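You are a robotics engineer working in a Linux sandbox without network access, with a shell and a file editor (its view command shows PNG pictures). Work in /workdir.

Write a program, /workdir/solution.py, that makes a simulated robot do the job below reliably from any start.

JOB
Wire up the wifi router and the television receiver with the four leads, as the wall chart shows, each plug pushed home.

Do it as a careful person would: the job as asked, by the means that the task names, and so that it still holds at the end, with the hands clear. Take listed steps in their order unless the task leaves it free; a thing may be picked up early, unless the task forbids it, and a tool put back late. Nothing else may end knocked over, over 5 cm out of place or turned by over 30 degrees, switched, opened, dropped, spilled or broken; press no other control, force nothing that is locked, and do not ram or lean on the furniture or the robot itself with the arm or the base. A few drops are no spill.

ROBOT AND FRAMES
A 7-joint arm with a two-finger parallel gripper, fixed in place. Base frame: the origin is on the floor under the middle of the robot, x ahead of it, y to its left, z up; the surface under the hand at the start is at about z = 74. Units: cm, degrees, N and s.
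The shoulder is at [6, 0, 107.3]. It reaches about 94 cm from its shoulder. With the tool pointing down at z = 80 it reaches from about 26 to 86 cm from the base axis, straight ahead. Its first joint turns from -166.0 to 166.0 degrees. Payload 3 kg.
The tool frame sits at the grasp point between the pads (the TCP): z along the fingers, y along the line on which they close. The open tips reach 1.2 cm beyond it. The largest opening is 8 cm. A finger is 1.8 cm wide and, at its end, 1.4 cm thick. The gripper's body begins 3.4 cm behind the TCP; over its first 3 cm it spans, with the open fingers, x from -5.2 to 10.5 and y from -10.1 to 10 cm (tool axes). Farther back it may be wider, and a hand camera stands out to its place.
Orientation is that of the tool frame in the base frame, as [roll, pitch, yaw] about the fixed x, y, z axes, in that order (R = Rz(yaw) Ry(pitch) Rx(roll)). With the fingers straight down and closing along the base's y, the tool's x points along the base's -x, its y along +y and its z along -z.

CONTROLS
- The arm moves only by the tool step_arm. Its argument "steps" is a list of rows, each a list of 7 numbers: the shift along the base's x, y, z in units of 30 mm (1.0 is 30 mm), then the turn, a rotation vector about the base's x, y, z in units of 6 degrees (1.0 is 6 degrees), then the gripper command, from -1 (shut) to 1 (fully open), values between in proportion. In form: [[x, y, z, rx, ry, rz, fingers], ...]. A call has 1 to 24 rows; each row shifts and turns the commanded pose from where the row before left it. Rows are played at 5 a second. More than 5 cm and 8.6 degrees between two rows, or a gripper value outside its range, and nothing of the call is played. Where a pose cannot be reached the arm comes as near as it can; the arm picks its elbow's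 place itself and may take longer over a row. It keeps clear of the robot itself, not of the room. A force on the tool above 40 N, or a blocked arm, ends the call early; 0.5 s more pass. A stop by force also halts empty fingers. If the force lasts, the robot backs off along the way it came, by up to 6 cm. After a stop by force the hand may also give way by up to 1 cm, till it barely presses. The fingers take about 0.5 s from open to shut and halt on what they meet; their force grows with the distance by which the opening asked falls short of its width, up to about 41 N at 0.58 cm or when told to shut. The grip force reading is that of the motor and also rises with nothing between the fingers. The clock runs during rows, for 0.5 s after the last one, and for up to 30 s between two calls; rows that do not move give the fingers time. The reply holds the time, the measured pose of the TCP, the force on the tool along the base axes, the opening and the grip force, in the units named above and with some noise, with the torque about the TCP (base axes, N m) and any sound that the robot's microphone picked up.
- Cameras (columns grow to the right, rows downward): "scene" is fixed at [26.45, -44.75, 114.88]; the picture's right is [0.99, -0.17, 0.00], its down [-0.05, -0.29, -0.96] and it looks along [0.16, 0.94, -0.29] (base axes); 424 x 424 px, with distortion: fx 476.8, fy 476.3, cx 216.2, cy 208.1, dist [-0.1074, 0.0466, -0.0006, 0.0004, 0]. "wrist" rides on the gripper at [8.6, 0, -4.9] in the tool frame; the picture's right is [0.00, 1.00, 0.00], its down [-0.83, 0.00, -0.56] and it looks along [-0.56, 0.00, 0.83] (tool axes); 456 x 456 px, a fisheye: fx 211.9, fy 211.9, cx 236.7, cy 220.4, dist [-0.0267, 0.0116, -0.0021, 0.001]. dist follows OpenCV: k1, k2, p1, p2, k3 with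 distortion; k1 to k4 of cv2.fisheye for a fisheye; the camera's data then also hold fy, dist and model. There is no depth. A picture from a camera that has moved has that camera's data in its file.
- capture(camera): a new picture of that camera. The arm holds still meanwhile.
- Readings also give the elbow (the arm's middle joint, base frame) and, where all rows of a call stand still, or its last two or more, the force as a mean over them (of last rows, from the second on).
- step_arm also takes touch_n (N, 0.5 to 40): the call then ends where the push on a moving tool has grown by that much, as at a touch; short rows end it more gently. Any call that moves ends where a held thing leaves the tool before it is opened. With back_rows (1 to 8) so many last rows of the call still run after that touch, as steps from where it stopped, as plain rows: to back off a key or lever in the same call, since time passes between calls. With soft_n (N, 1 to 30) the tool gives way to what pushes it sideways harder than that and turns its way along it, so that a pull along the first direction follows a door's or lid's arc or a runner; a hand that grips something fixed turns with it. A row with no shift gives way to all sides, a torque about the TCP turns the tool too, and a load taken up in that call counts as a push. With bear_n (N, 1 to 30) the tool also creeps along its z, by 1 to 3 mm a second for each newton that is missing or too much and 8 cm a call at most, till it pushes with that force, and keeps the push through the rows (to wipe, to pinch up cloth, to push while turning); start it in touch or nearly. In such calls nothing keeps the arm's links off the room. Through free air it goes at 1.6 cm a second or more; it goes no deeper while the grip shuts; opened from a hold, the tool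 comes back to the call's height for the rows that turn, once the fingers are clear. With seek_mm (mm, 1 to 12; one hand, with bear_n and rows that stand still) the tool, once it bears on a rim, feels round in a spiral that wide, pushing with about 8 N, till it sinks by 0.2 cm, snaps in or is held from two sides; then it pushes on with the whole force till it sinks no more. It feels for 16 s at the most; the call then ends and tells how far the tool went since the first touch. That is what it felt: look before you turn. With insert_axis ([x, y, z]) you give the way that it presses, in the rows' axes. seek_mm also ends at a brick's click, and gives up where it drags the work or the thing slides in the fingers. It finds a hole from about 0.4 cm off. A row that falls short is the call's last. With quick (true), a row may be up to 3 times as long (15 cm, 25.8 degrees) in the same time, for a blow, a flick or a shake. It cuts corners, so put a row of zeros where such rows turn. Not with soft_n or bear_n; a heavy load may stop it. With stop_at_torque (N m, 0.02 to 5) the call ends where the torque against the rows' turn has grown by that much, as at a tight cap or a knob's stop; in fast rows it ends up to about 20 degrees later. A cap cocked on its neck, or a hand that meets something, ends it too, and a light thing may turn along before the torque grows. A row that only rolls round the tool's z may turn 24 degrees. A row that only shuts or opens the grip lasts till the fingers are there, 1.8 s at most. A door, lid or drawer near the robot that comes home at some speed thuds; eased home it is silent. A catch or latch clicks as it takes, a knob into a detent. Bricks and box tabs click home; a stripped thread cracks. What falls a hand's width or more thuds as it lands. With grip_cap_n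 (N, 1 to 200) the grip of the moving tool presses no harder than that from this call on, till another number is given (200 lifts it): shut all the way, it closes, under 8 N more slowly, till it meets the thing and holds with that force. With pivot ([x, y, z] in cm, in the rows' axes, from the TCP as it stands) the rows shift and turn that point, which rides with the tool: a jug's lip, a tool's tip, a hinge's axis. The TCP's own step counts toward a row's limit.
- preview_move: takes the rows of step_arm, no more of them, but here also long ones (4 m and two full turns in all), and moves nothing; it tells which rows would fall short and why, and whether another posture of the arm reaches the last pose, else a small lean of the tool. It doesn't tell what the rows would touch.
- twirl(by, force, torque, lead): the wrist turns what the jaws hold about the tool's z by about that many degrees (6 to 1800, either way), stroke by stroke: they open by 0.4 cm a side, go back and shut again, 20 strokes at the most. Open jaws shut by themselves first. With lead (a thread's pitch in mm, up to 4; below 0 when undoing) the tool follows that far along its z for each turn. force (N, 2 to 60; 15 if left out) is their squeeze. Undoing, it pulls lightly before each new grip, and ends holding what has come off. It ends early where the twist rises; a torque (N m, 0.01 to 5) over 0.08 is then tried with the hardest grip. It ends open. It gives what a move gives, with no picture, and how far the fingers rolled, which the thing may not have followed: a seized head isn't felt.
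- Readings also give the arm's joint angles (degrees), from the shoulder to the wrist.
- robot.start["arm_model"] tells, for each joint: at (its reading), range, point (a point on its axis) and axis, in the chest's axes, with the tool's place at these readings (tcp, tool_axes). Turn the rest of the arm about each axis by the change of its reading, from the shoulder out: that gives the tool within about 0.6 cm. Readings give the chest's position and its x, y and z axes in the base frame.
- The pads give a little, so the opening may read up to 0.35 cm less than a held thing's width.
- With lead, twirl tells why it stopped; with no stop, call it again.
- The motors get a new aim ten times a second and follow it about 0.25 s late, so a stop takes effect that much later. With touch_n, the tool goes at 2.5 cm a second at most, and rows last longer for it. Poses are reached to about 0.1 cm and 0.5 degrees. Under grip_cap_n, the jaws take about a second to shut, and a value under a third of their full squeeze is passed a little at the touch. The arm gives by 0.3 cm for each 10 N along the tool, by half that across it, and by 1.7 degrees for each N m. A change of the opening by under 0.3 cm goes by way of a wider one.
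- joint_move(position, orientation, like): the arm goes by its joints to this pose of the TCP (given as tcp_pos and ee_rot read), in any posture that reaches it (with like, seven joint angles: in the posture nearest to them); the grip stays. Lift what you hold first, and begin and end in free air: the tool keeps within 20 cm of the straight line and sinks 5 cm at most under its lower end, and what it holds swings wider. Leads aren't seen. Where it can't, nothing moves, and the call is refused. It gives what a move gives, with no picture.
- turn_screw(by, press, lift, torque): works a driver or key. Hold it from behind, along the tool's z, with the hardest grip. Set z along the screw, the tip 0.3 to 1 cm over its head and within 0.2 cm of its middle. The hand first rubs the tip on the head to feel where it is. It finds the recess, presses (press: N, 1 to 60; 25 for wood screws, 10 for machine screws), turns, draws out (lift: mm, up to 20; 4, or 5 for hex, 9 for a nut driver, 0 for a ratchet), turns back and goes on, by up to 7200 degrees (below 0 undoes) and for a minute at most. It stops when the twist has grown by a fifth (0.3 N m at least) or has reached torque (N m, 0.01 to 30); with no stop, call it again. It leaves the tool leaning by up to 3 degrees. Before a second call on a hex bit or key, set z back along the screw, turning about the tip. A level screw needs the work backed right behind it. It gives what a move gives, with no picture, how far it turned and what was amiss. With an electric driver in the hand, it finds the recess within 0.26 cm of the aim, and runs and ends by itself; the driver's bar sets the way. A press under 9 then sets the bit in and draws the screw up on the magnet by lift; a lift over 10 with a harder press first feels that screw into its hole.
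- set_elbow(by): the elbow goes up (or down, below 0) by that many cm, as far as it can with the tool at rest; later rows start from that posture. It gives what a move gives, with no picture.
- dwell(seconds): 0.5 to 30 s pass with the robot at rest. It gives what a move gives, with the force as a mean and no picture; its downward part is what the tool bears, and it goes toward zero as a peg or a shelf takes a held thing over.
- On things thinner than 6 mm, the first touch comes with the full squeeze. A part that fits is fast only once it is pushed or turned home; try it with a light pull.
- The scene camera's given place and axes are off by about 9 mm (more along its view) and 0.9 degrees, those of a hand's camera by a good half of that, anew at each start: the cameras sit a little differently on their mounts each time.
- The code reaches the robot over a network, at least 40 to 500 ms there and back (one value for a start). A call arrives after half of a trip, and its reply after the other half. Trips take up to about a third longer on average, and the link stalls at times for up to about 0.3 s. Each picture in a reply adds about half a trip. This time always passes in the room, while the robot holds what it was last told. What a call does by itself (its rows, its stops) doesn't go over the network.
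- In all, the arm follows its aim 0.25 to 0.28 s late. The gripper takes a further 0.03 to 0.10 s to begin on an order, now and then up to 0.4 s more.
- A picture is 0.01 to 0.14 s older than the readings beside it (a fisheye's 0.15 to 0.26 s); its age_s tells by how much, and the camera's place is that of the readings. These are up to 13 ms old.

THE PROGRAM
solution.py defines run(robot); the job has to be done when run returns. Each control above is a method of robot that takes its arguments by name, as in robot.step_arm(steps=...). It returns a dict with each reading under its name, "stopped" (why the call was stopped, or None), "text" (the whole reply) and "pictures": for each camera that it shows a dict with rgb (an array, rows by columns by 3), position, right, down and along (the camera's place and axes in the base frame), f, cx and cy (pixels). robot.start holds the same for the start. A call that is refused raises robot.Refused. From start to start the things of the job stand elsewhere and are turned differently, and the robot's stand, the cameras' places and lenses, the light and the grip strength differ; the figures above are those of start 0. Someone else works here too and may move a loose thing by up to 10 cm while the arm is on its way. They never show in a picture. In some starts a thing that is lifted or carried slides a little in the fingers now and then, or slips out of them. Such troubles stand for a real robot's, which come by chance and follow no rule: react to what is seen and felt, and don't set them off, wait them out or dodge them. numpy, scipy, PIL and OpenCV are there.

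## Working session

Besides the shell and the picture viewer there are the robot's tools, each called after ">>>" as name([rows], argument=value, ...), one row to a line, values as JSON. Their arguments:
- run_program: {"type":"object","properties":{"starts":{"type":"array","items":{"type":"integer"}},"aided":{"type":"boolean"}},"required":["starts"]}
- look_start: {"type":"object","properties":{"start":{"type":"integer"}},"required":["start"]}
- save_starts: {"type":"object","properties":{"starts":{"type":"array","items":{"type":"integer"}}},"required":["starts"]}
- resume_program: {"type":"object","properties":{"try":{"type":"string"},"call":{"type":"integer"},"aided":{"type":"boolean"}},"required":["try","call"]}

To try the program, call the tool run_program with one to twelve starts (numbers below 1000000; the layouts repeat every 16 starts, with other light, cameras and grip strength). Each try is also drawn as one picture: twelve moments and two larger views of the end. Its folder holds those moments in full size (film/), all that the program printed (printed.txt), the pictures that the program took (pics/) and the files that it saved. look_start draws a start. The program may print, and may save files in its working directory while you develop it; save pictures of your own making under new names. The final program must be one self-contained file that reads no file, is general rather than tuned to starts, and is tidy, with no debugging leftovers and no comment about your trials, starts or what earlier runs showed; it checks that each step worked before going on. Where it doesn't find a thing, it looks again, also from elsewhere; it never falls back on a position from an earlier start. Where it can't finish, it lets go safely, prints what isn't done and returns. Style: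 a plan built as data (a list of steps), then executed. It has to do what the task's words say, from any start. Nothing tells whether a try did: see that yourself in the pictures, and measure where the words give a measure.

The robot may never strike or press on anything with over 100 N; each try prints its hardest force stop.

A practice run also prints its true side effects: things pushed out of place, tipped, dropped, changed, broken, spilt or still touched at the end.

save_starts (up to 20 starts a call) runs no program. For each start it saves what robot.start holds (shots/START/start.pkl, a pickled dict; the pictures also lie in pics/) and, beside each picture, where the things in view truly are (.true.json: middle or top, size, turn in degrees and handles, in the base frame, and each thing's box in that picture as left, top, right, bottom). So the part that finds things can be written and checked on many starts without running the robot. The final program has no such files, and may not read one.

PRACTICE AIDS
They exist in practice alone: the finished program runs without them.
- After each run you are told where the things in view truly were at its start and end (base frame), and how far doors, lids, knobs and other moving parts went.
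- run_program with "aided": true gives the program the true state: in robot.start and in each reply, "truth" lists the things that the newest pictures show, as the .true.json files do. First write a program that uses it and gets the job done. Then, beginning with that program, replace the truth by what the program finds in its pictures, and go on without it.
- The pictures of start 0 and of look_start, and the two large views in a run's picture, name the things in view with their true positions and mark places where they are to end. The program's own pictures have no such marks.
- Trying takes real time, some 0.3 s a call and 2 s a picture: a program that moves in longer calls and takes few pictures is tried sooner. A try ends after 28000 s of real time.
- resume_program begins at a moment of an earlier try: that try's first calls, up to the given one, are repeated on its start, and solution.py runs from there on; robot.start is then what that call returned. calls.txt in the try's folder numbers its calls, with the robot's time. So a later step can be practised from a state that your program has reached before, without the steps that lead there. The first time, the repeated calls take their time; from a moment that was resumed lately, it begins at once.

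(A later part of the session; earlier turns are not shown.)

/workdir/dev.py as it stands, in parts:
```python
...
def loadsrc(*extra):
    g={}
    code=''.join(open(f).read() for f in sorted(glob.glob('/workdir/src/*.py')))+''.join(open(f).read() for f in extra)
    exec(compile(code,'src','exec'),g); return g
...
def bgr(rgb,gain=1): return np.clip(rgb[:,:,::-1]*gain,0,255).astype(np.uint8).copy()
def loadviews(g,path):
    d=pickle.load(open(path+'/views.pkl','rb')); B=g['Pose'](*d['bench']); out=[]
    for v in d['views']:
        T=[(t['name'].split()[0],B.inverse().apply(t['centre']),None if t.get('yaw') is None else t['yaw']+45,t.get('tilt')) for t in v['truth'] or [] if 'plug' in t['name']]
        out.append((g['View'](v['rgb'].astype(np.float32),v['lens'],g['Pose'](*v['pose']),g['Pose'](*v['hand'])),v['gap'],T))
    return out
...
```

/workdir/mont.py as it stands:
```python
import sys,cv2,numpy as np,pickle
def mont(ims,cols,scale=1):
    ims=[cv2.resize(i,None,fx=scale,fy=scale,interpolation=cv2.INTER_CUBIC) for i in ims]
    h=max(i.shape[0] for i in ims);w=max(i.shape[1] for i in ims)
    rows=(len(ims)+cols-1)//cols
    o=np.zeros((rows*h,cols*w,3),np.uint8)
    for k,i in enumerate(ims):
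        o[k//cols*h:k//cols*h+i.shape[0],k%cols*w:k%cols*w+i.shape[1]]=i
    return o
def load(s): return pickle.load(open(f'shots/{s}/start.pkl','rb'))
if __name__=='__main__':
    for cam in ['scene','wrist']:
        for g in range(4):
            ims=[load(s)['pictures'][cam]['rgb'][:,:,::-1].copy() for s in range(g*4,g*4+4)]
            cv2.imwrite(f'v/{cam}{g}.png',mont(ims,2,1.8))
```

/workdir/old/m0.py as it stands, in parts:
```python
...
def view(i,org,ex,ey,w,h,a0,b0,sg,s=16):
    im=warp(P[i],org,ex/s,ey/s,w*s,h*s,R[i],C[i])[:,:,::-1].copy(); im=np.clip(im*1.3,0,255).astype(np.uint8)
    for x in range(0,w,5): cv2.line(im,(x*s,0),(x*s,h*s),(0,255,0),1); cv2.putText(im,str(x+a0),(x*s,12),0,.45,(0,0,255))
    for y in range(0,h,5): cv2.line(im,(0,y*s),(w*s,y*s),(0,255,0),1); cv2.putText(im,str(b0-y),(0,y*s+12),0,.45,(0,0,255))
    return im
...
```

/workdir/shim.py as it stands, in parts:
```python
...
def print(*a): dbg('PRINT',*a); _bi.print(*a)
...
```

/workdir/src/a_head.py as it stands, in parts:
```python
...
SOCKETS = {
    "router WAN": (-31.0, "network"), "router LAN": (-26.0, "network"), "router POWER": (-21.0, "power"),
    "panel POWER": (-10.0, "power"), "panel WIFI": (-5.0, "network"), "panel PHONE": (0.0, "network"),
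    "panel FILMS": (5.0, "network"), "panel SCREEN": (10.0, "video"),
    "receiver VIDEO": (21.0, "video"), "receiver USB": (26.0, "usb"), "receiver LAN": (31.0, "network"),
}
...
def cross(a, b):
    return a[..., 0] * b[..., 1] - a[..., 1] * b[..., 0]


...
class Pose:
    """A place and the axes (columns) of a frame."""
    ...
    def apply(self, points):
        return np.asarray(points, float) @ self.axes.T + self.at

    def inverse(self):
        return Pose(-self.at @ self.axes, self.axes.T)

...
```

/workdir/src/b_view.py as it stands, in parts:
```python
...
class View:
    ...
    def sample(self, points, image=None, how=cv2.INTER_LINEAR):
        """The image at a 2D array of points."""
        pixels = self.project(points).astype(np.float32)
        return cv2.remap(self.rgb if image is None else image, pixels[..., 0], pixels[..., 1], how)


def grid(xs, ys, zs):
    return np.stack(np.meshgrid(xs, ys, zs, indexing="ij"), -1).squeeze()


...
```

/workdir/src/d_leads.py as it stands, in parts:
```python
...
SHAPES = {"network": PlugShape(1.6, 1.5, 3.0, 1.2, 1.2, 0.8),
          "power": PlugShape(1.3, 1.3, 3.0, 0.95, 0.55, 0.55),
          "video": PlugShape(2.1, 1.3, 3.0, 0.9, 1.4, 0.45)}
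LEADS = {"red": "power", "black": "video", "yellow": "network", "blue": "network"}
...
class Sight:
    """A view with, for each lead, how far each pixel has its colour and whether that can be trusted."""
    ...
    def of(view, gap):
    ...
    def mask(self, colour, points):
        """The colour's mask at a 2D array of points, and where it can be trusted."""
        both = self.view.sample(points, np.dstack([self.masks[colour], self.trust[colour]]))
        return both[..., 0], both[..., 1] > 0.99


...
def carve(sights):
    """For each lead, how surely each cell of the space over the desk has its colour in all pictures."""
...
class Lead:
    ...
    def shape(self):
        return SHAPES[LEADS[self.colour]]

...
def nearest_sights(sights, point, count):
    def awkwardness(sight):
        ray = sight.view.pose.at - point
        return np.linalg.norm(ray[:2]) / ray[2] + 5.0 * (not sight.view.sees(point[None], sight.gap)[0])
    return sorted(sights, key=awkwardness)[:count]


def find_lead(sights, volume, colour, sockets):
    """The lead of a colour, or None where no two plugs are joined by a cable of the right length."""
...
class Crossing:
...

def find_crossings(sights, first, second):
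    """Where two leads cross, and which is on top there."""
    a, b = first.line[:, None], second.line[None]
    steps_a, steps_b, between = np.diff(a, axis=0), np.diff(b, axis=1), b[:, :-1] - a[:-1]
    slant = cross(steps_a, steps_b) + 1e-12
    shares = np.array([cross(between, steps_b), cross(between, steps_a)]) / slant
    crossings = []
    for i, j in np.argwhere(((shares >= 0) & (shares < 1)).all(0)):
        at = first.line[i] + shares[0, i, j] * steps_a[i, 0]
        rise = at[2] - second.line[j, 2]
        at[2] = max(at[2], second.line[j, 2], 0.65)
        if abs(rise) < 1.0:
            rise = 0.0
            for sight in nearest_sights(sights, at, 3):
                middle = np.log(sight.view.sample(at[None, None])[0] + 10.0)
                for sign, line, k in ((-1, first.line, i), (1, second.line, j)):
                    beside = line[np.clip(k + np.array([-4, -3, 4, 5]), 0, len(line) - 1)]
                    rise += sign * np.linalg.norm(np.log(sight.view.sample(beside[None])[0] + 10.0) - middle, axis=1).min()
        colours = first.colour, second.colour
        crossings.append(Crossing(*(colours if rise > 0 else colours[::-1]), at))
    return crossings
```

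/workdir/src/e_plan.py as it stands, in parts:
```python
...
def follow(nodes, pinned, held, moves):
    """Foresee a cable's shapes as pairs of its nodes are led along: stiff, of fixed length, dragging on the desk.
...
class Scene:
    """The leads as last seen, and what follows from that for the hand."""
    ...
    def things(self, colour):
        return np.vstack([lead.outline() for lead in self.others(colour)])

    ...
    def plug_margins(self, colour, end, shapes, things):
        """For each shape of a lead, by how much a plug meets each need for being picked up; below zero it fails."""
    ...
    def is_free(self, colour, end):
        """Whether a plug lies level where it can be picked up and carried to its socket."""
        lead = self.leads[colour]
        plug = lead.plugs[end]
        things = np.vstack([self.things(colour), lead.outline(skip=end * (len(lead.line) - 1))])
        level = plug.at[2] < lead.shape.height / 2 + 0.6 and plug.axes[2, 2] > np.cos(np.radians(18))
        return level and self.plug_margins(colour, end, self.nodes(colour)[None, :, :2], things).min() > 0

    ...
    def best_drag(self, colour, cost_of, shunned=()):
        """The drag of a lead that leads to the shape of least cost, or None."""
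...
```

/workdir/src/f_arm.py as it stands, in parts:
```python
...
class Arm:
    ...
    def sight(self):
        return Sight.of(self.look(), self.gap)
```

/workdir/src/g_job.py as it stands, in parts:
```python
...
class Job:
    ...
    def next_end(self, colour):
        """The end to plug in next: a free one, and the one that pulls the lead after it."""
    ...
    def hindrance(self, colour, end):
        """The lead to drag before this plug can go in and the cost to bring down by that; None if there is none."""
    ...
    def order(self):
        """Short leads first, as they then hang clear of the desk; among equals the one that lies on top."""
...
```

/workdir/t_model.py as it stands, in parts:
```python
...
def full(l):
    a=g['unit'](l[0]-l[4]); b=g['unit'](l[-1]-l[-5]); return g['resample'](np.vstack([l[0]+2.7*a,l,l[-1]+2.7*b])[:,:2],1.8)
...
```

```bash
cd /workdir && cat src/g_job.py; cat shim.py; cat dev.py; cat t_plan.py
```

```text
# ---------------------------------------------------------------------------------- the job

LEAN = 5.0
TRAVEL_Z = 12.0
CARRY_Z = 7.0
GUARD_N = 4.0
HOME = hand_pose((0, -14, 17), 0, 10)
CALIBRATION_POSES = [hand_pose(*pose) for pose in (
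    ((-14, -11, 12), 35, 0, 0), ((-27, -7, 10), 0, 8, 22), ((-14, -11, 12), -35, 10, 0), ((1, -7, 10), 0, 5, -22),
    ((14, -11, 12), 35, 5, 0), ((25, -7, 10), 0, 8, 22), ((14, -11, 12), -35, -5, 0))]


def survey_poses(offset):
    """A zigzag over the desk, so that cables running either way show their height."""
    return [hand_pose((x + offset, -5, 17)) if k % 2 else hand_pose((x + offset, -19, 16 - abs(offset) / 2), 0, -10)
            for k, x in enumerate(range(-36, 37, 12))]


class Job:
    def __init__(self, robot):
        self.arm = Arm(robot)
        self.wiring = None
        self.scene = None
        self.posture = None
        self.shunned = []

    # Getting to know the place.

    def find_bench(self):
        arm, pictures = self.arm, self.arm.robot.start["pictures"]
        views = [View.of(pictures["scene"]), View.of(pictures["wrist"], arm.measured())]
        for heading in (30.0, -60.0, 30.0, None):
            bench, fit = locate_bench(views)
            if fit > 0.6:
                arm.bench = bench
                return
            if heading is None:
                raise Trouble("the equipment is not in sight")
            arm.go(Pose(turn("z", heading) @ arm.pose.at, turn("z", heading) @ arm.pose.axes))
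            views = [View.of(arm.robot.capture(camera="scene")["pictures"]["scene"]), *views[1:], arm.raw_view()]

    def measure_sockets(self):
        arm = self.arm
        arm.go(hand_pose((arm.pose.at[0], -18, max(arm.pose.at[2], 24))), rest=0)
        for offset in ((0, 0, 0), (0, -4, 2), (-6, -2, 0), (6, -2, 0)):
            arm.go(HOME.shifted(offset))
            view = arm.raw_view()
            shift, fit = match_socket_row(arm.in_bench(view))
            if fit > 0.6:
                break
        else:
            raise Trouble("the sockets do not show")
        self.posture = arm.reading
        arm.bench = arm.bench @ small_pose([*shift, 0, 0, 0])
        sightings = []
        for number, pose in enumerate([None, *CALIBRATION_POSES]):
            if pose:
                arm.go(pose)
                view = arm.raw_view()
            found = find_sockets(arm.in_bench(view), 1.5 if number < 3 else 0.7, arm.gap)
            if found:
                sightings.append((view, found))
                arm.bench, arm.seat, error = fit_bench(sightings, arm.bench)
        if len(sightings) < 6 or error > 0.4:
            raise Trouble("the sockets' places do not agree between pictures")

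    def read_wall_chart(self):
        for y, z in ((-7, 24), (-10, 26), (-6, 22)):
            views = []
            for x in (17, 0, -17):
                self.arm.go(hand_pose((x, y, z), 0, 8))
                views.append(self.arm.look())
            self.wiring = read_chart(views)
            if self.wiring:
                return
        raise Trouble("the wall chart cannot be read")

    def survey(self):
        """Look over the whole desk, from other places too if a lead is not made out."""
        arm, sights = self.arm, []
        arm.rise(TRAVEL_Z)
        arm.opening = 8.0
        for offset in (0.0, 5.0, -4.0):
            poses = survey_poses(offset)
            sights = sights[-7:] if offset > 0 else []
            for pose in poses if arm.pose.at[0] < 0 else poses[::-1]:
                self.right_the_wrist()
                arm.go(pose)
                sights.append(arm.sight())
            volumes = carve(sights)
            leads = {colour: find_lead(sights, volumes[colour], colour, self.wiring[colour]) for colour in LEADS}
            if all(leads.values()):
                crossings = [c for pair in combinations(leads.values(), 2) for c in find_crossings(sights, *pair)]
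                self.scene = Scene(leads, crossings, self.wiring, arm.shoulder)
                return
        raise Trouble("cannot make out the " + " and the ".join(c for c in LEADS if not leads[c]) + " lead")

    def right_the_wrist(self):
        """If the wrist has rolled over, where it could meet the wall, return to the first posture."""
        arm = self.arm
        if abs(arm.reading["joint angles"][4]) > 100.0:
            arm.move(Pose(np.array([arm.pose.at[0], -18.0, 17.0]), arm.pose.axes))
            arm.reading = arm.robot.joint_move(position=self.posture["tcp_pos"], orientation=self.posture["ee_rot"],
                                               like=self.posture["joint angles"])
            arm.aim = arm.measured()

    # Making room.

    def drag(self, drag):
        arm = self.arm
        if drag is None:
            raise Trouble("no free place to take the cable")
        self.shunned.append(drag.at)
        grip = hand_pose(drag.at, drag.heading)
        arm.opening = CABLE_OPENING
        arm.go(grip.shifted([0, 0, TRAVEL_Z - 2]), grip.shifted([0, 0, 4.0]))
        if not arm.move(grip, pace=0.5, touch_n=GUARD_N) and arm.pose.at[2] > drag.at[2] + 0.15:
            raise Trouble("something is in the way of the fingers")
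        arm.set_fingers(0.0)
        if not 0.12 < arm.gap < 0.7:
            raise Trouble(f"missed the {drag.colour} cable")
        route = [self.eased(grip.shifted([*(share * drag.shift), drag.lift])) for share in np.linspace(0, 1, 6)]
        arm.move(*route, pace=1.0, rest=0, touch_n=GUARD_N)
        arm.move(hand_pose([*arm.pose.at[:2], FINGERTIP + 0.4], drag.heading), pace=1.0, rest=0, touch_n=GUARD_N)
        arm.set_fingers(CABLE_OPENING)

    def eased(self, pose):
        """Close to the robot, tip the hand outward so that the wrist stays bent."""
        outward = np.r_[pose.at[:2] - self.arm.shoulder, 0.0]
        tip = float(np.clip(42.0 - np.linalg.norm(outward), 0.0, 12.0))
        return Pose(pose.at + 0.03 * tip * UP, small_pose([0, 0, 0, *(tip * np.cross(UP, unit(outward)))]).axes @ pose.axes)

    def next_end(self, colour):
        """The end to plug in next: a free one, and the one that pulls the lead after it."""
        lead, xs = self.scene.leads[colour], [SOCKETS[name][0] for name in self.wiring[colour]]
        if any(lead.seated):
            return lead.seated.index(False)
        leading = int(lead.plugs[0].at[0] + lead.plugs[1].at[0] < sum(xs))
        room_for_other = (lead.plugs[leading].at[0] - xs[1 - leading]) * (1 if leading else -1) > 5.0
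        swap = room_for_other and not self.scene.is_free(colour, leading) and self.scene.is_free(colour, 1 - leading)
        return 1 - leading if swap else leading

    def hindrance(self, colour, end):
        """The lead to drag before this plug can go in and the cost to bring down by that; None if there is none."""
        scene = self.scene
        lead = scene.leads[colour]
        left, right = (SOCKETS[name][0] for name in self.wiring[colour])
        for other in scene.others(colour):
            if all(other.seated):
                continue
            if scene.lies_on(other.colour, colour) and not any(lead.seated):
                return other.colour, lambda shapes: (0.5 * (short_of(scene.distance(colour, shapes), 3.5) ** 2).sum(1)
                                                     + scene.plugs_cost(other.colour, shapes, (0.15, 0.15)))
            x, y = other.line[:, 0], other.line[:, 1]
            shut_in = CABLE_LENGTHS[colour] > 40 and ((x > left - 3) & (x < right + 3)).any() and y.min() > -25.3
            if shut_in and not any(lead.seated):
                return other.colour, lambda shapes: (2.0 * np.abs(shapes[..., 1].min(1) + 27.0)
                                                     + short_of(scene.distance(colour, shapes).min(1), 4.0))
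        if not scene.is_free(colour, end):
            return colour, lambda shapes: scene.plugs_cost(colour, shapes, (0.6, 1.0) if end else (1.0, 0.6))
        return None

    # Handling a plug.

    def pick(self, colour, end):
        """Take a plug from the desk; gives its pose in the hand."""
        arm, lead = self.arm, self.scene.leads[colour]
        plug, shape = lead.plugs[end], lead.shape
        heading = heading_of(plug.axes[:, 1])
        spot = Pose(plug.at * [1, 1, 0], turn("z", heading))
        arm.opening = 5.0
        sights = []
        for offset in ((-5.0, 3.0, 10.0), (5.0, 3.0, 10.0), (0.0, 0.0, 6.5)):
            at = spot.apply(offset)
            arm.go(hand_pose((at[0], min(at[1], -4.0), at[2]), heading))
            sights.append(arm.sight())
        seen, overlap = fit_plug(sights, colour, plug, (1, 1, 0.3, 6, 6, 20))
        if overlap < 0.72 or np.linalg.norm(seen.at - plug.at) > 0.8:
            raise Trouble(f"the {colour} plug is not where it was")
        heading = heading_of(seen.axes[:, 1])
        level = Pose(np.array([*seen.at[:2], shape.height / 2]), turn("z", heading))
        grip = hand_pose(level.apply([0.0, -GRIP_BACK, PLUG_GRIP_Z - shape.height / 2]), heading, LEAN)
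        arm.opening = shape.width + 0.9
        arm.go(grip.shifted([0, 0, 4.0]))
        if not arm.move(grip, pace=0.5, touch_n=GUARD_N) and arm.pose.at[2] > PLUG_GRIP_Z + 0.15:
            raise Trouble("something is in the way of the fingers")
        arm.set_fingers(0.0)
        self.check_hold(colour)
        self.last = seen
        return Pose((arm.pose.inverse() @ level).at * [1, 0, 1], hand_pose((0, 0, 0), 0, LEAN).axes.T)

    def check_hold(self, colour):
        if not -0.3 < self.arm.gap - SHAPES[LEADS[colour]].width < 0.15:
            raise Trouble(f"the {colour} plug is not squarely in the fingers")

    def carry(self, colour, socket):
        arm, x = self.arm, SOCKETS[socket][0]
        start = arm.pose
        route = [start.shifted([0, 0, CARRY_Z - start.at[2]])]
        if abs(x - start.at[0]) > 28.0:
            route.append(hand_pose((x + 5.0 * np.sign(x - start.at[0]), -11.0, CARRY_Z), 0, LEAN))
        arrived = arm.move(*route, hand_pose((x, -7.5, CARRY_Z), 0, LEAN), pace=1.0, touch_n=GUARD_N)
        self.check_hold(colour)
        if not arrived:
            raise Trouble(f"the {colour} lead has caught on something")

    def insert(self, colour, socket, held):
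        arm, shape = self.arm, SHAPES[LEADS[colour]]
        home = seated_pose(colour, socket)
        for rise in (0.0, 0.35, -0.35):
            def hand(distance):
                return home.shifted([0.0, -shape.nose_length - distance, rise]) @ held.inverse()

            arm.go(hand(1.5), pace=1.0, rest=0, touch_n=GUARD_N)
            arm.go(hand(0.7), pace=0.5, touch_n=GUARD_N)
            arm.clicked = False
            arm.move(hand(-0.4), pace=0.25, rest=0, touch_n=2.5)
            arm.play([arm.row()] * 2, bear_n=18, seek_mm=4, insert_axis=[float(v) for v in arm.bench.axes[:, 1]])
            arm.aim = arm.measured()
            self.check_hold(colour)
            short = home.at[1] - (arm.pose @ held).at[1]
            if arm.clicked and short < 0.5:
                return
            arm.move(arm.pose.shifted([0.0, -1.2, 0.0]), pace=0.4, rest=0)
        raise Trouble(f"the {colour} plug does not go into {socket}")

    def let_go(self):
        """Lay down whatever the fingers hold, at a free place, and open them."""
        arm = self.arm
        if arm.opening == 0.0 and arm.gap > 0.12 and arm.pose.at[2] > PLUG_GRIP_Z + 0.6:
            here = arm.pose
            places = grid(here.at[0] + np.arange(-14.0, 15.0), np.arange(-21.0, -8.0), 0).reshape(-1, 3)[:, :2]
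            places = places[np.abs(places[:, 0]) < DESK_HALF_X - 4]
            things = np.vstack([lead.outline() for lead in self.scene.others(self.in_hand)])
            room = finger_room(places, np.tile(INWARD[:2], (len(places), 1)), 3.0, 0.3, things)
            place = places[np.argmax(np.minimum(room, 2.0) - 0.08 * np.linalg.norm(places - here.at[:2], axis=1))]
            arm.move(Pose(np.array([here.at[0], min(here.at[1], -6.0), here.at[2]]), here.axes),
                     hand_pose((*place, CARRY_Z), 0, LEAN), pace=1.0, rest=0, touch_n=GUARD_N)
            arm.move(arm.pose.shifted([0, 0, PLUG_GRIP_Z + 0.1 - arm.pose.at[2]]), pace=0.5, rest=0, touch_n=GUARD_N)
        if arm.opening == 0.0:
            arm.set_fingers(arm.gap + 0.9)
        arm.rise(TRAVEL_Z)

    def plug_in(self, colour, end):
        socket = self.wiring[colour][end]
        self.in_hand = colour
        held = self.pick(colour, end)
        self.arm.sight()
        self.carry(colour, socket)
        self.arm.sight()
        self.insert(colour, socket, held)
        self.arm.set_fingers(SHAPES[LEADS[colour]].width + 0.9)

    def connect(self, colour):
        """Work on a lead, looking again after every move, until both its plugs are in."""
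        self.shunned = []
        for _ in range(10):
            if all(self.scene.leads[colour].seated):
                return
            try:
                end = self.next_end(colour)
                hindrance = self.hindrance(colour, end)
                if hindrance:
                    self.in_hand = hindrance[0]
                    self.drag(self.scene.best_drag(*hindrance, self.shunned))
                else:
                    self.plug_in(colour, end)
            except Trouble as trouble:
                print(f"{colour} lead: {trouble}; trying again")
            self.let_go()
            self.survey()
        if not all(self.scene.leads[colour].seated):
            raise Trouble("its plugs are not both in")

    def order(self):
        """Short leads first, as they then hang clear of the desk; among equals the one that lies on top."""
        def rank(colour):
            equals = [other for other in LEADS if CABLE_LENGTHS[other] == CABLE_LENGTHS[colour]]
            covered = any(self.scene.lies_on(other, colour) for other in equals)
            return CABLE_LENGTHS[colour], covered, -max(self.scene.leads[colour].line[:, 1].min(), -26.0)
        return sorted(LEADS, key=rank)


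def run(robot):
    job = Job(robot)
    job.find_bench()
    job.measure_sockets()
    job.read_wall_chart()
    job.survey()
    for colour in job.order():
        try:
            job.connect(colour)
        except Trouble as trouble:
            print("NOT DONE", colour, trouble)
            break
    job.arm.go(HOME.shifted([0, -4, 6]))


# ---- development recorder
import pickle as _pk, time as _tm, builtins as _bi
_LOG=open('dbg.txt','w')
def dbg(*a): _bi.print(*a,file=_LOG,flush=True)
def print(*a): dbg('PRINT',*a); _bi.print(*a)
class _Rec:
    def __init__(s,robot,replay=None,upto=0):
        s._r=robot; s.log=[]; s.Refused=robot.Refused if robot is not None else Exception
        s.old=replay; s.upto=upto; s.truth=None
        s.start=replay[0][2] if replay else robot.start
        s._add('start',{},s.start)
    def _add(s,name,k,r):
        q=dict(r)
        q['pictures']={c:{**p,'rgb':cv2.imencode('.png',np.asarray(p['rgb']))[1]} for c,p in r.get('pictures',{}).items()}
        s.log.append((name,k,q))
    def __getattr__(s,name):
        def call(**k):
            i=len(s.log)
            if s.old and i<=s.upto:
                assert s.old[i][0]==name,(i,name,s.old[i][0]); r=s.old[i][2]
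            else: r=getattr(s._r,name)(**k)
            s._add(name,k,r)
            if name=='capture' and 'truth' in r: s.truth=r['truth']
            for l in r['text'].split('\n'):
                if 'leant' in l or 'out of reach' in l or l.startswith(('heard','the tool')) or (l.startswith('stopped') and 'as much as was asked' not in l): dbg('     !',i,l[:170])
            ja=r.get('joint angles')
            if ja and abs(ja[4])>75: dbg('     ! joints',i,ja)
            return r
        return call
def _load(path):
    L=_pk.load(open(path,'rb'))
    for _,_,r in L:
        for p in r['pictures'].values(): p['rgb']=cv2.imdecode(p['rgb'],cv2.IMREAD_UNCHANGED)
    return L
def _r(v,n=1): return np.round(np.asarray(v,float),n).tolist()
def _ang(p): return _r(Rotation.from_matrix(p.axes).as_euler('ZXY',degrees=True),0)
def _truth(job,colour,near):
    T=[(job.arm.bench.inverse().apply(t['centre']),t.get('yaw'),t.get('tilt')) for t in job.arm.robot.truth or [] if t['name']==colour+' plug']
    return min(T,key=lambda t:np.linalg.norm(t[0]-near)) if T else None
_SCENES=[]
def _wrap(name,before=None,after=None):
    f=getattr(Job,name)
    def g(self,*a):
        if before: before(self,*a)
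        r=f(self,*a)
        if after: after(self,r,*a)
        return r
    setattr(Job,name,g)
def _n(j): return f"[{len(j.arm.robot.log)-1} {j.arm.reading['time_s']:.0f}s]"
def _scene(j,r):
    s=j.scene; _SCENES.append((len(j.arm.robot.log)-1,{c:(l.line,[(p.at,p.axes) for p in l.plugs],l.seated) for c,l in s.leads.items()}))
    dbg(_n(j),'scene',' | '.join(c[:3]+' '+' '.join('IN' if st else '%.0f,%.0f,%.1f/%.0f,%.0f,%.0f'%(*p.at,*_ang(p)) for p,st in zip(l.plugs,l.seated)) for c,l in s.leads.items()),[c.upper[:3]+'>'+c.lower[:3] for c in s.crossings])
def _picked(j,held,c,e):
    t=_truth(j,c,j.last.at); j.held=held
    dbg(_n(j),'picked',c,e,'gap',j.arm.gap,'N',j.arm.reading['gripper_force'],_r(j.last.at,2),_ang(j.last),'err',t and (_r(j.last.at-t[0],2),t[1] is not None and round(wrap(_ang(j.last)[0]-t[1]-45)),t[2]))
def _ins0(j,c,s,held):
    p=j.arm.pose@held; t=_truth(j,c,p.at); dbg(_n(j),'carried gap',j.arm.gap,'held',_r(held.at,2),_ang(p),'true-held',t and (_r(t[0]-p.at,2),t[2]))
def _ins1(j,r,c,s,held): dbg(_n(j),'inserted',s,_r((j.arm.pose@held).at-seated_pose(c,s).at,2))
def _drag0(j,d):
    if d: _SCENES.append((len(j.arm.robot.log)-1,(d.colour,d.at,d.shift)))
    dbg(_n(j),'drag',d and (d.colour,_r(d.at),round(d.heading),d.lift,_r(d.shift)))
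def _hind(j,r,c,e):
    if r: dbg('   hindered',c,e,'move',r[0],_r(j.scene.plug_margins(c,e,j.scene.nodes(c)[None,:,:2],j.scene.things(c))[:,0]))
_wrap('survey',None,_scene); _wrap('pick',None,_picked); _wrap('insert',_ins0,_ins1); _wrap('hindrance',None,_hind)
_wrap('drag',_drag0,lambda j,r,d:dbg('   dragged to',_r(j.arm.pose.at)))
_wrap('measure_sockets',None,lambda j,r:dbg('bench',_r(j.arm.bench.at,2),'shoulder',_r(j.arm.shoulder)))
_REPLAY=None
_run=run
def run(robot):
    rec=_Rec(robot,_load(_REPLAY[0]),_REPLAY[1]) if _REPLAY else _Rec(robot)
    try: _run(rec)
    finally: _pk.dump(rec.log,open('rec.pkl','wb')); _pk.dump(_SCENES,open('scenes.pkl','wb'))
import glob,json,sys,pickle,io,contextlib
from mont import mont
def loadsrc(*extra):
    g={}
    code=''.join(open(f).read() for f in sorted(glob.glob('/workdir/src/*.py')))+''.join(open(f).read() for f in extra)
    exec(compile(code,'src','exec'),g); return g
import cv2,numpy as np
def loadrec(path):
    L=pickle.load(open(path+'/rec.pkl','rb'))
    for _,_,r in L:
        for p in r['pictures'].values(): p['rgb']=cv2.imdecode(p['rgb'],cv2.IMREAD_UNCHANGED)
    return L
class Replay:
    Refused=KeyError
    def __init__(s,L): s.L=L; s.i=0; s.start=L[0][2]
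    def __getattr__(s,name):
        def call(**k):
            s.i+=1
            if s.i>=len(s.L): raise StopIteration
            assert s.L[s.i][0]==name,(s.i,name,s.L[s.i][0]); return s.L[s.i][2]
        return call
def bgr(rgb,gain=1): return np.clip(rgb[:,:,::-1]*gain,0,255).astype(np.uint8).copy()
def loadviews(g,path):
    d=pickle.load(open(path+'/views.pkl','rb')); B=g['Pose'](*d['bench']); out=[]
    for v in d['views']:
        T=[(t['name'].split()[0],B.inverse().apply(t['centre']),None if t.get('yaw') is None else t['yaw']+45,t.get('tilt')) for t in v['truth'] or [] if 'plug' in t['name']]
        out.append((g['View'](v['rgb'].astype(np.float32),v['lens'],g['Pose'](*v['pose']),g['Pose'](*v['hand'])),v['gap'],T))
    return out
def drawfit(g,sight,colour,pose,size=220):
    o=g['Outline'](sight,colour,pose); c=np.linspace(-3.6,3.6,size); plane=g['grid'](c,c,o.range).transpose(1,0,2)[::-1,::-1]
    im=bgr(sight.view.sample(o.eye+plane@o.axes.T,how=cv2.INTER_CUBIC),1.5); d=o.distance(plane[...,:2],pose)
    im[abs(d)<3.6/size*.8]=(0,255,0); return im
def ang(g,p): return np.round(g['Rotation'].from_matrix(p.axes).as_euler('ZXY',degrees=True),1)
from dev import *
import time
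g=loadsrc(); globals().update(g)
W={'red':['router POWER','panel POWER'],'black':['panel SCREEN','receiver VIDEO'],'yellow':['router WAN','panel WIFI'],'blue':['panel FILMS','receiver LAN']}
V=loadviews(g,'runs/009_start9'); print(read_chart([v for v,_,_ in V[8:10]]))
for s in map(int,sys.argv[1:]):
    V=loadviews(g,f'runs/008_start{s}')[-7:]; t=time.time(); B=Pose(*pickle.load(open(f'runs/008_start{s}/views.pkl','rb'))['bench'])
    S=[Sight.of(v,gap) for v,gap,T in V]; vol=carve(S)
    leads={c:find_lead(S,vol[c],c,W[c]) for c in LEADS}
    if not all(leads.values()): print(s,leads); continue
    X=[c for p in combinations(leads.values(),2) for c in find_crossings(S,*p)]
    job=Job.__new__(Job); job.wiring=W; job.scene=sc=Scene(leads,X,W,B.inverse().apply([6,0,0])[:2]); t1=time.time()
    print(s,round(t1-t,1),[(x.upper[:3],x.lower[:3]) for x in X],[c[:3] for c in job.order()],[[int(sc.is_free(c,e)) for e in (0,1)] for c in LEADS],np.abs([ang(g,p)[1:] for l in leads.values() for p in l.plugs]).max(0))
    for c in ('red','black'):
        e=job.next_end(c); h=job.hindrance(c,e)
        if h: t=time.time(); d=sc.best_drag(*h); print('    ',c,e,d and (d.colour,d.at.round(1),round(d.heading),d.lift,d.shift.round(1)),round(time.time()-t,1))
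```

```bash
cd /workdir && cat mont.py film.py; cat > t_cross.py <<'EOF'
from dev import *
g=loadsrc(); globals().update(g)
W={'red':['router POWER','panel POWER'],'black':['panel SCREEN','receiver VIDEO'],'yellow':['router WAN','panel WIFI'],'blue':['panel FILMS','receiver LAN']}
ims=[]
for s in map(int,sys.argv[1:]):
    V=loadviews(g,f'runs/008_start{s}')[-7:]
    S=[Sight.of(v,gap) for v,gap,T in V]; vol=carve(S)
    leads={c:find_lead(S,vol[c],c,W[c]) for c in LEADS}
    X=[c for p in combinations(leads.values(),2) for c in find_crossings(S,*p)]
    for x in X:
        print(s,x.upper,x.lower,x.at.round(2),[leads[c].line[np.linalg.norm(leads[c].line[:,:2]-x.at[:2],axis=1).argmin()].round(2) for c in (x.upper,x.lower)])
        for si in nearest_sights(S,x.at,3):
            c=np.linspace(-3,3,180); im=bgr(si.view.sample(grid(x.at[0]+c,x.at[1]-c,x.at[2]).transpose(1,0,2),how=cv2.INTER_CUBIC),1.4)
            cv2.circle(im,(90,90),2,(0,255,0),-1); ims.append(im)
n=6
while len(ims)%n: ims.append(np.zeros_like(ims[0]))
cv2.imwrite('v/a.png',np.vstack([np.hstack(ims[i:i+n]) for i in range(0,len(ims),n)]))
EOF
python t_cross.py 2 15 6 8 11; nproc
```

```text
import sys,cv2,numpy as np,pickle
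def mont(ims,cols,scale=1):
    ims=[cv2.resize(i,None,fx=scale,fy=scale,interpolation=cv2.INTER_CUBIC) for i in ims]
    h=max(i.shape[0] for i in ims);w=max(i.shape[1] for i in ims)
    rows=(len(ims)+cols-1)//cols
    o=np.zeros((rows*h,cols*w,3),np.uint8)
    for k,i in enumerate(ims):
        o[k//cols*h:k//cols*h+i.shape[0],k%cols*w:k%cols*w+i.shape[1]]=i
    return o
def load(s): return pickle.load(open(f'shots/{s}/start.pkl','rb'))
if __name__=='__main__':
    for cam in ['scene','wrist']:
        for g in range(4):
            ims=[load(s)['pictures'][cam]['rgb'][:,:,::-1].copy() for s in range(g*4,g*4+4)]
            cv2.imwrite(f'v/{cam}{g}.png',mont(ims,2,1.8))
from dev import *
# montage of a run's captures: film.py run camera [step] [first] [last]
import os
run,cam=sys.argv[1:3]; step=int(sys.argv[3]) if len(sys.argv)>3 else 1
fs=sorted(glob.glob(f'{run}/pics/*_{cam}.png'))[int(sys.argv[4]) if len(sys.argv)>4 else 0:int(sys.argv[5]) if len(sys.argv)>5 else None:step]
ims=[]
for f in fs:
    im=cv2.imread(f)
    if cam=='wrist': im=im[::-1,::-1][90:].copy()
    im=np.clip(im*1.25,0,255).astype(np.uint8); cv2.putText(im,os.path.basename(f)[:3],(5,20),0,.6,(0,255,0),2); ims.append(im)
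cv2.imwrite('v/a.png',mont(ims,4 if len(ims)>9 else 3,1))
2 blue red [-17.78 -25.3    1.36] [array([-17.89, -25.3 ,   1.36]), array([-17.73, -25.36,   0.62])]
2 red blue [ -9.12 -24.81   0.95] [array([ -9.25, -24.91,   0.62]), array([ -9.18, -24.8 ,   0.95])]
15 black yellow [  8.2  -22.36   0.65] [array([  8.25, -22.46,   0.51]), array([  8.26, -22.38,   0.49])]
15 yellow black [ 18.6  -23.45   2.68] [array([ 18.5 , -23.45,   2.68]), array([ 18.59, -23.45,   0.48])]
6 yellow blue [  4.12 -27.9    0.65] [array([  4.1 , -27.88,   0.61]), array([  3.97, -28.  ,   0.47])]
8 yellow black [  6.15 -18.61   0.65] [array([  6.15, -18.61,   0.54]), array([  6.34, -18.58,   0.27])]
11 yellow black [  5.62 -19.3    0.65] [array([  5.55, -19.21,   0.63]), array([  5.62, -19.31,   0.31])]
2
```

View /workdir/v/a.png

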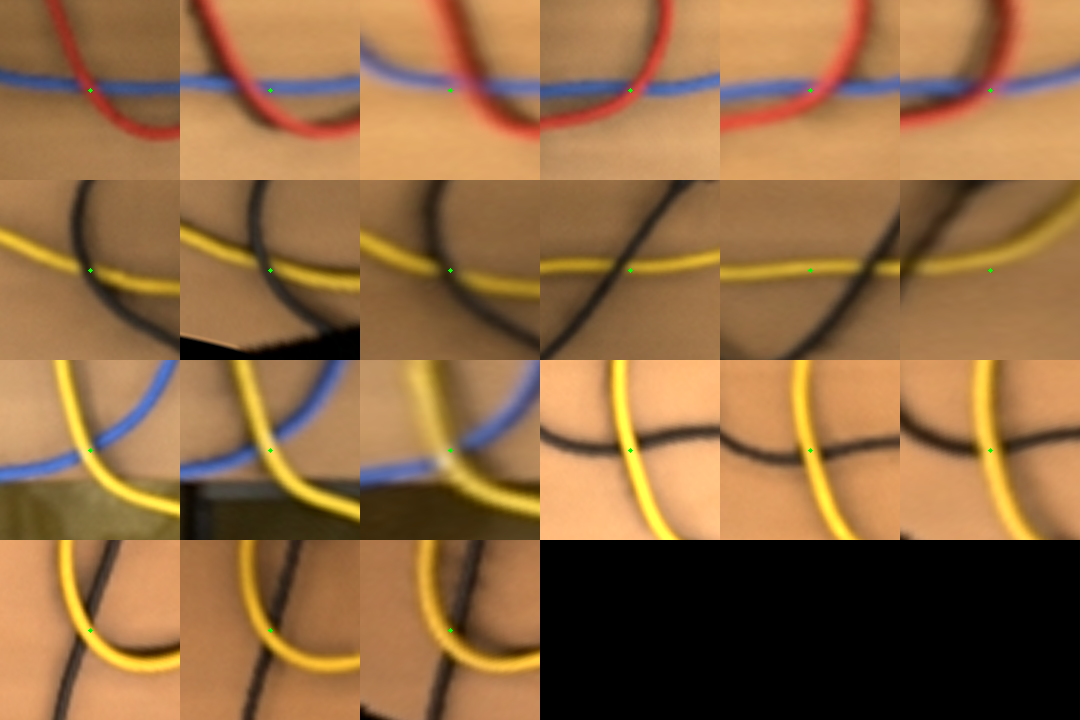

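```bash
cd /workdir && python - <<'EOF'
import re
p='src/d_leads.py'; s=open(p).read()
i=s.index('def find_crossings')
s=s[:i]+'''def upper_evidence(sight, at, arms):
    """Above zero if a crossing shows the first cable's colour, below if the second's; arms are points beside it."""
    cells = np.arange(-2.0, 2.05, 0.1)
    spots = at + grid(cells, cells, 0)
    fit = np.prod([np.mean([sight.mask(colour, spots + offset)[0] for offset in offsets], 0)
                   for colour, offsets in arms.items()], 0)
    fit = ndimage.gaussian_filter(fit, 1.2)
    spot = spots[np.unravel_index(fit.argmax(), fit.shape)]
    middle = np.log(sight.view.sample(spot[None, None])[0] + 10.0)
    first, second = (np.linalg.norm(np.log(sight.view.sample(spot + offsets[None])[0] + 10.0) - middle, axis=1).min()
                     for offsets in arms.values())
    return fit.max() * (second - first)


def find_crossings(sights, first, second):
    """Where two leads cross, and which is on top there."""
    a, b = first.line[:, None], second.line[None]
    steps_a, steps_b, between = np.diff(a, axis=0), np.diff(b, axis=1), b[:, :-1] - a[:-1]
    shares = np.array([cross(between, steps_b), cross(between, steps_a)]) / (cross(steps_a, steps_b) + 1e-12)
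    crossings = []
    for i, j in np.argwhere(((shares >= 0) & (shares < 1)).all(0)):
        at = np.r_[first.line[i, :2], max(first.line[i, 2], second.line[j, 2], 0.65)]
        arms = {lead.colour: (lead.line[np.clip(k + np.array([-4, -3, 3, 4]), 0, len(lead.line) - 1)] - lead.line[k]) * [1, 1, 0]
                for lead, k in ((first, i), (second, j))}
        evidence = sum(upper_evidence(sight, at, arms) for sight in nearest_sights(sights, at, 3))
        crossings.append(Crossing(*(list(arms) if evidence > 0 else list(arms)[::-1]), at))
    return crossings

'''
open(p,'w').write(s)
p='src/e_plan.py'; s=open(p).read()
s=s.replace("level = plug.at[2] < lead.shape.height / 2 + 0.6 and plug.axes[2, 2] > np.cos(np.radians(18))","level = plug.at[2] < lead.shape.height / 2 + 0.6 and abs(plug.axes[2, 1]) < np.sin(np.radians(15))")
open(p,'w').write(s)
EOF
cat > t_plan.py <<'EOF'
from dev import *
import time
g=loadsrc(); globals().update(g)
W={'red':['router POWER','panel POWER'],'black':['panel SCREEN','receiver VIDEO'],'yellow':['router WAN','panel WIFI'],'blue':['panel FILMS','receiver LAN']}
COL={'red':(0,0,220),'black':(0,0,0),'yellow':(0,190,220),'blue':(220,80,0)}
K=6
def px(p): return tuple(np.round([(p[0]+48)*K,(3-p[1])*K]).astype(int).tolist())
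def canvas(title):
    im=np.full((38*K,96*K,3),255,np.uint8); cv2.rectangle(im,px((-44.5,0)),px((44.5,-29)),(190,190,190),1)
    for n,(x,_) in SOCKETS.items(): cv2.circle(im,px((x,0)),2,(120,120,120),-1)
    cv2.putText(im,title,(3,14),0,.5,(0,120,0),1); return im
def drawline(im,line,c,w=2): cv2.polylines(im,[np.array([px(p) for p in line])],False,COL[c],w,cv2.LINE_AA)
def drawlead(im,c,line,plugs):
    drawline(im,line,c); sh=SHAPES[LEADS[c]]
    for p in plugs: cv2.fillPoly(im,[np.array([px(q) for q in p.apply([[-sh.width/2,-1.5,0],[sh.width/2,-1.5,0],[sh.width/2,1.5,0],[0,2.6,0],[-sh.width/2,1.5,0]])])],COL[c])
if __name__=='__main__':
  ims=[]
  for s in map(int,sys.argv[1:]):
    V=loadviews(g,f'runs/008_start{s}')[-7:]; t=time.time(); B=Pose(*pickle.load(open(f'runs/008_start{s}/views.pkl','rb'))['bench'])
    S=[Sight.of(v,gap) for v,gap,T in V]; vol=carve(S)
    leads={c:find_lead(S,vol[c],c,W[c]) for c in LEADS}
    if not all(leads.values()): print(s,leads); continue
    X=[c for p in combinations(leads.values(),2) for c in find_crossings(S,*p)]
    job=Job.__new__(Job); job.wiring=W; job.scene=sc=Scene(leads,X,W,B.inverse().apply([6,0,0])[:2]); t1=time.time()
    print(s,round(t1-t,1),[(x.upper[:3],x.lower[:3]) for x in X],[c[:3] for c in job.order()],[[int(sc.is_free(c,e)) for e in (0,1)] for c in LEADS])
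    im=canvas(str(s)); ims.append(im)
    for c,l in leads.items(): drawlead(im,c,l.line,l.plugs)
    for c in ('red','black'):
        e=job.next_end(c); h=job.hindrance(c,e)
        if h:
            t=time.time(); d=sc.best_drag(*h); print('    ',c,e,sc.plug_margins(c,e,sc.nodes(c)[None,:,:2],sc.things(c))[:,0].round(1),d and (d.colour,d.at.round(1),round(d.heading),d.lift,d.shift.round(1)),round(time.time()-t,1))
            if d:
                cv2.arrowedLine(im,px(d.at),px(d.at[:2]+d.shift),(0,160,0),2,tipLength=.15)
                nodes=sc.nodes(d.colour)[:,:2]; n=np.linalg.norm((nodes[1:]+nodes[:-1])/2-d.at[:2],axis=1).argmin(); k=int(round(np.linalg.norm(d.shift)/2))
                drawline(im,follow(nodes,leads[d.colour].seated,np.array([n]),[d.shift[None]/k]*k)[-1,0],d.colour,1)
  cv2.imwrite('v/a.png',mont(ims,2))
EOF
python t_plan.py 1 2 6 8 9 10 11 12 13 14 15
```

```text
1 4.4 [] ['bla', 'red', 'yel', 'blu'] [[1, 1], [1, 0], [1, 1], [1, 1]]
2 4.3 [('red', 'blu'), ('red', 'blu')] ['bla', 'red', 'yel', 'blu'] [[1, 1], [1, 1], [0, 1], [1, 1]]
6 4.1 [('yel', 'blu')] ['red', 'bla', 'yel', 'blu'] [[0, 1], [0, 1], [1, 1], [0, 0]]
8 3.9 [('yel', 'bla')] ['bla', 'red', 'yel', 'blu'] [[1, 1], [1, 1], [1, 1], [1, 0]]
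     black 1 [ 2.3  0.3  8.9 21.8  7.5  3. ] ('yellow', array([  5.8, -12. ,   1.3]), 0, 4.0, array([12.,  0.])) 1.5
9 4.0 [] ['red', 'bla', 'yel', 'blu'] [[1, 1], [1, 1], [1, 1], [1, 1]]
10 4.1 [] ['red', 'bla', 'blu', 'yel'] [[1, 1], [1, 1], [1, 1], [0, 1]]
11 4.1 [('yel', 'bla')] ['red', 'bla', 'yel', 'blu'] [[1, 1], [0, 0], [1, 1], [1, 0]]
     black 1 [-0.5 11.1  4.1 10.6  6.4  3. ] ('yellow', array([ 13.4, -16.9,   1.3]), -48, 4.0, array([ 19.1, -11. ])) 1.0
12 3.9 [] ['bla', 'red', 'yel', 'blu'] [[1, 1], [1, 1], [1, 1], [0, 1]]
13 4.0 [] ['bla', 'red', 'yel', 'blu'] [[1, 1], [1, 1], [1, 0], [0, 0]]
14 3.8 [] ['bla', 'red', 'blu', 'yel'] [[0, 1], [1, 1], [0, 1], [0, 1]]
     red 0 [-0.1 10.7  7.9 10.4  5.7  3. ] ('red', array([-15. , -22.6,   1.3]), -23, 4.0, array([-20.,   0.])) 0.6
15 4.0 [('bla', 'yel'), ('bla', 'yel')] ['red', 'bla', 'yel', 'blu'] [[1, 1], [1, 1], [1, 1], [1, 1]]
```

View /workdir/v/a.png

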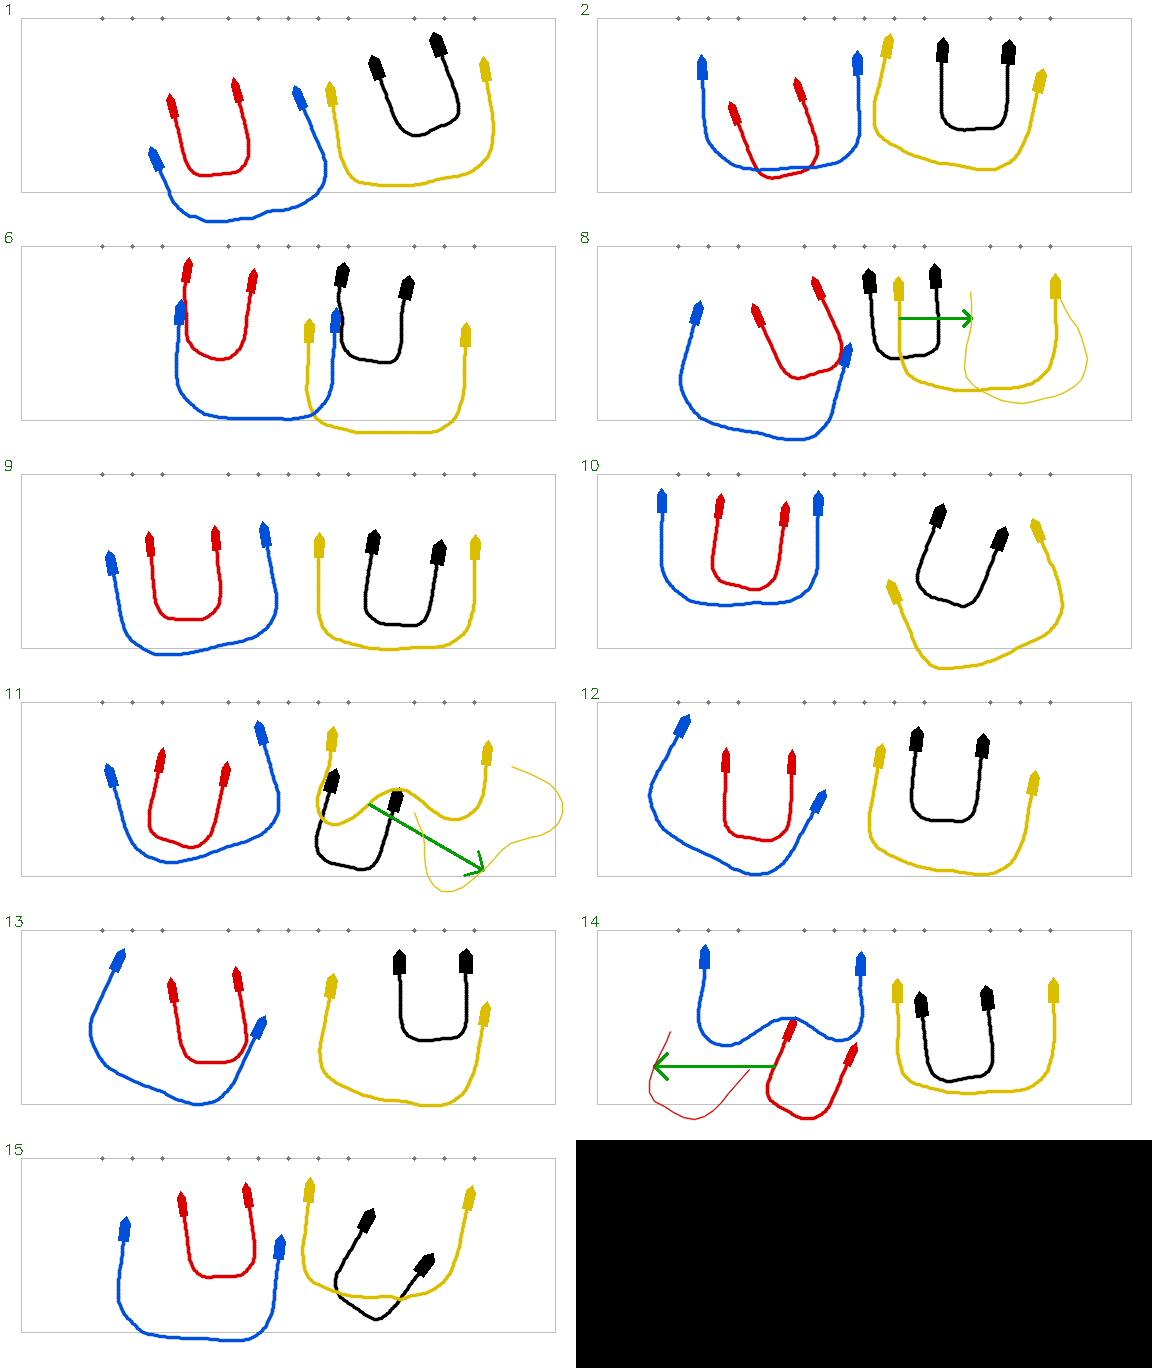

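```bash
cd /workdir && cat src/*.py shim.py > solution.py && python -c "import solution" && rm -f dbg.txt
```

```text
(no output)
```

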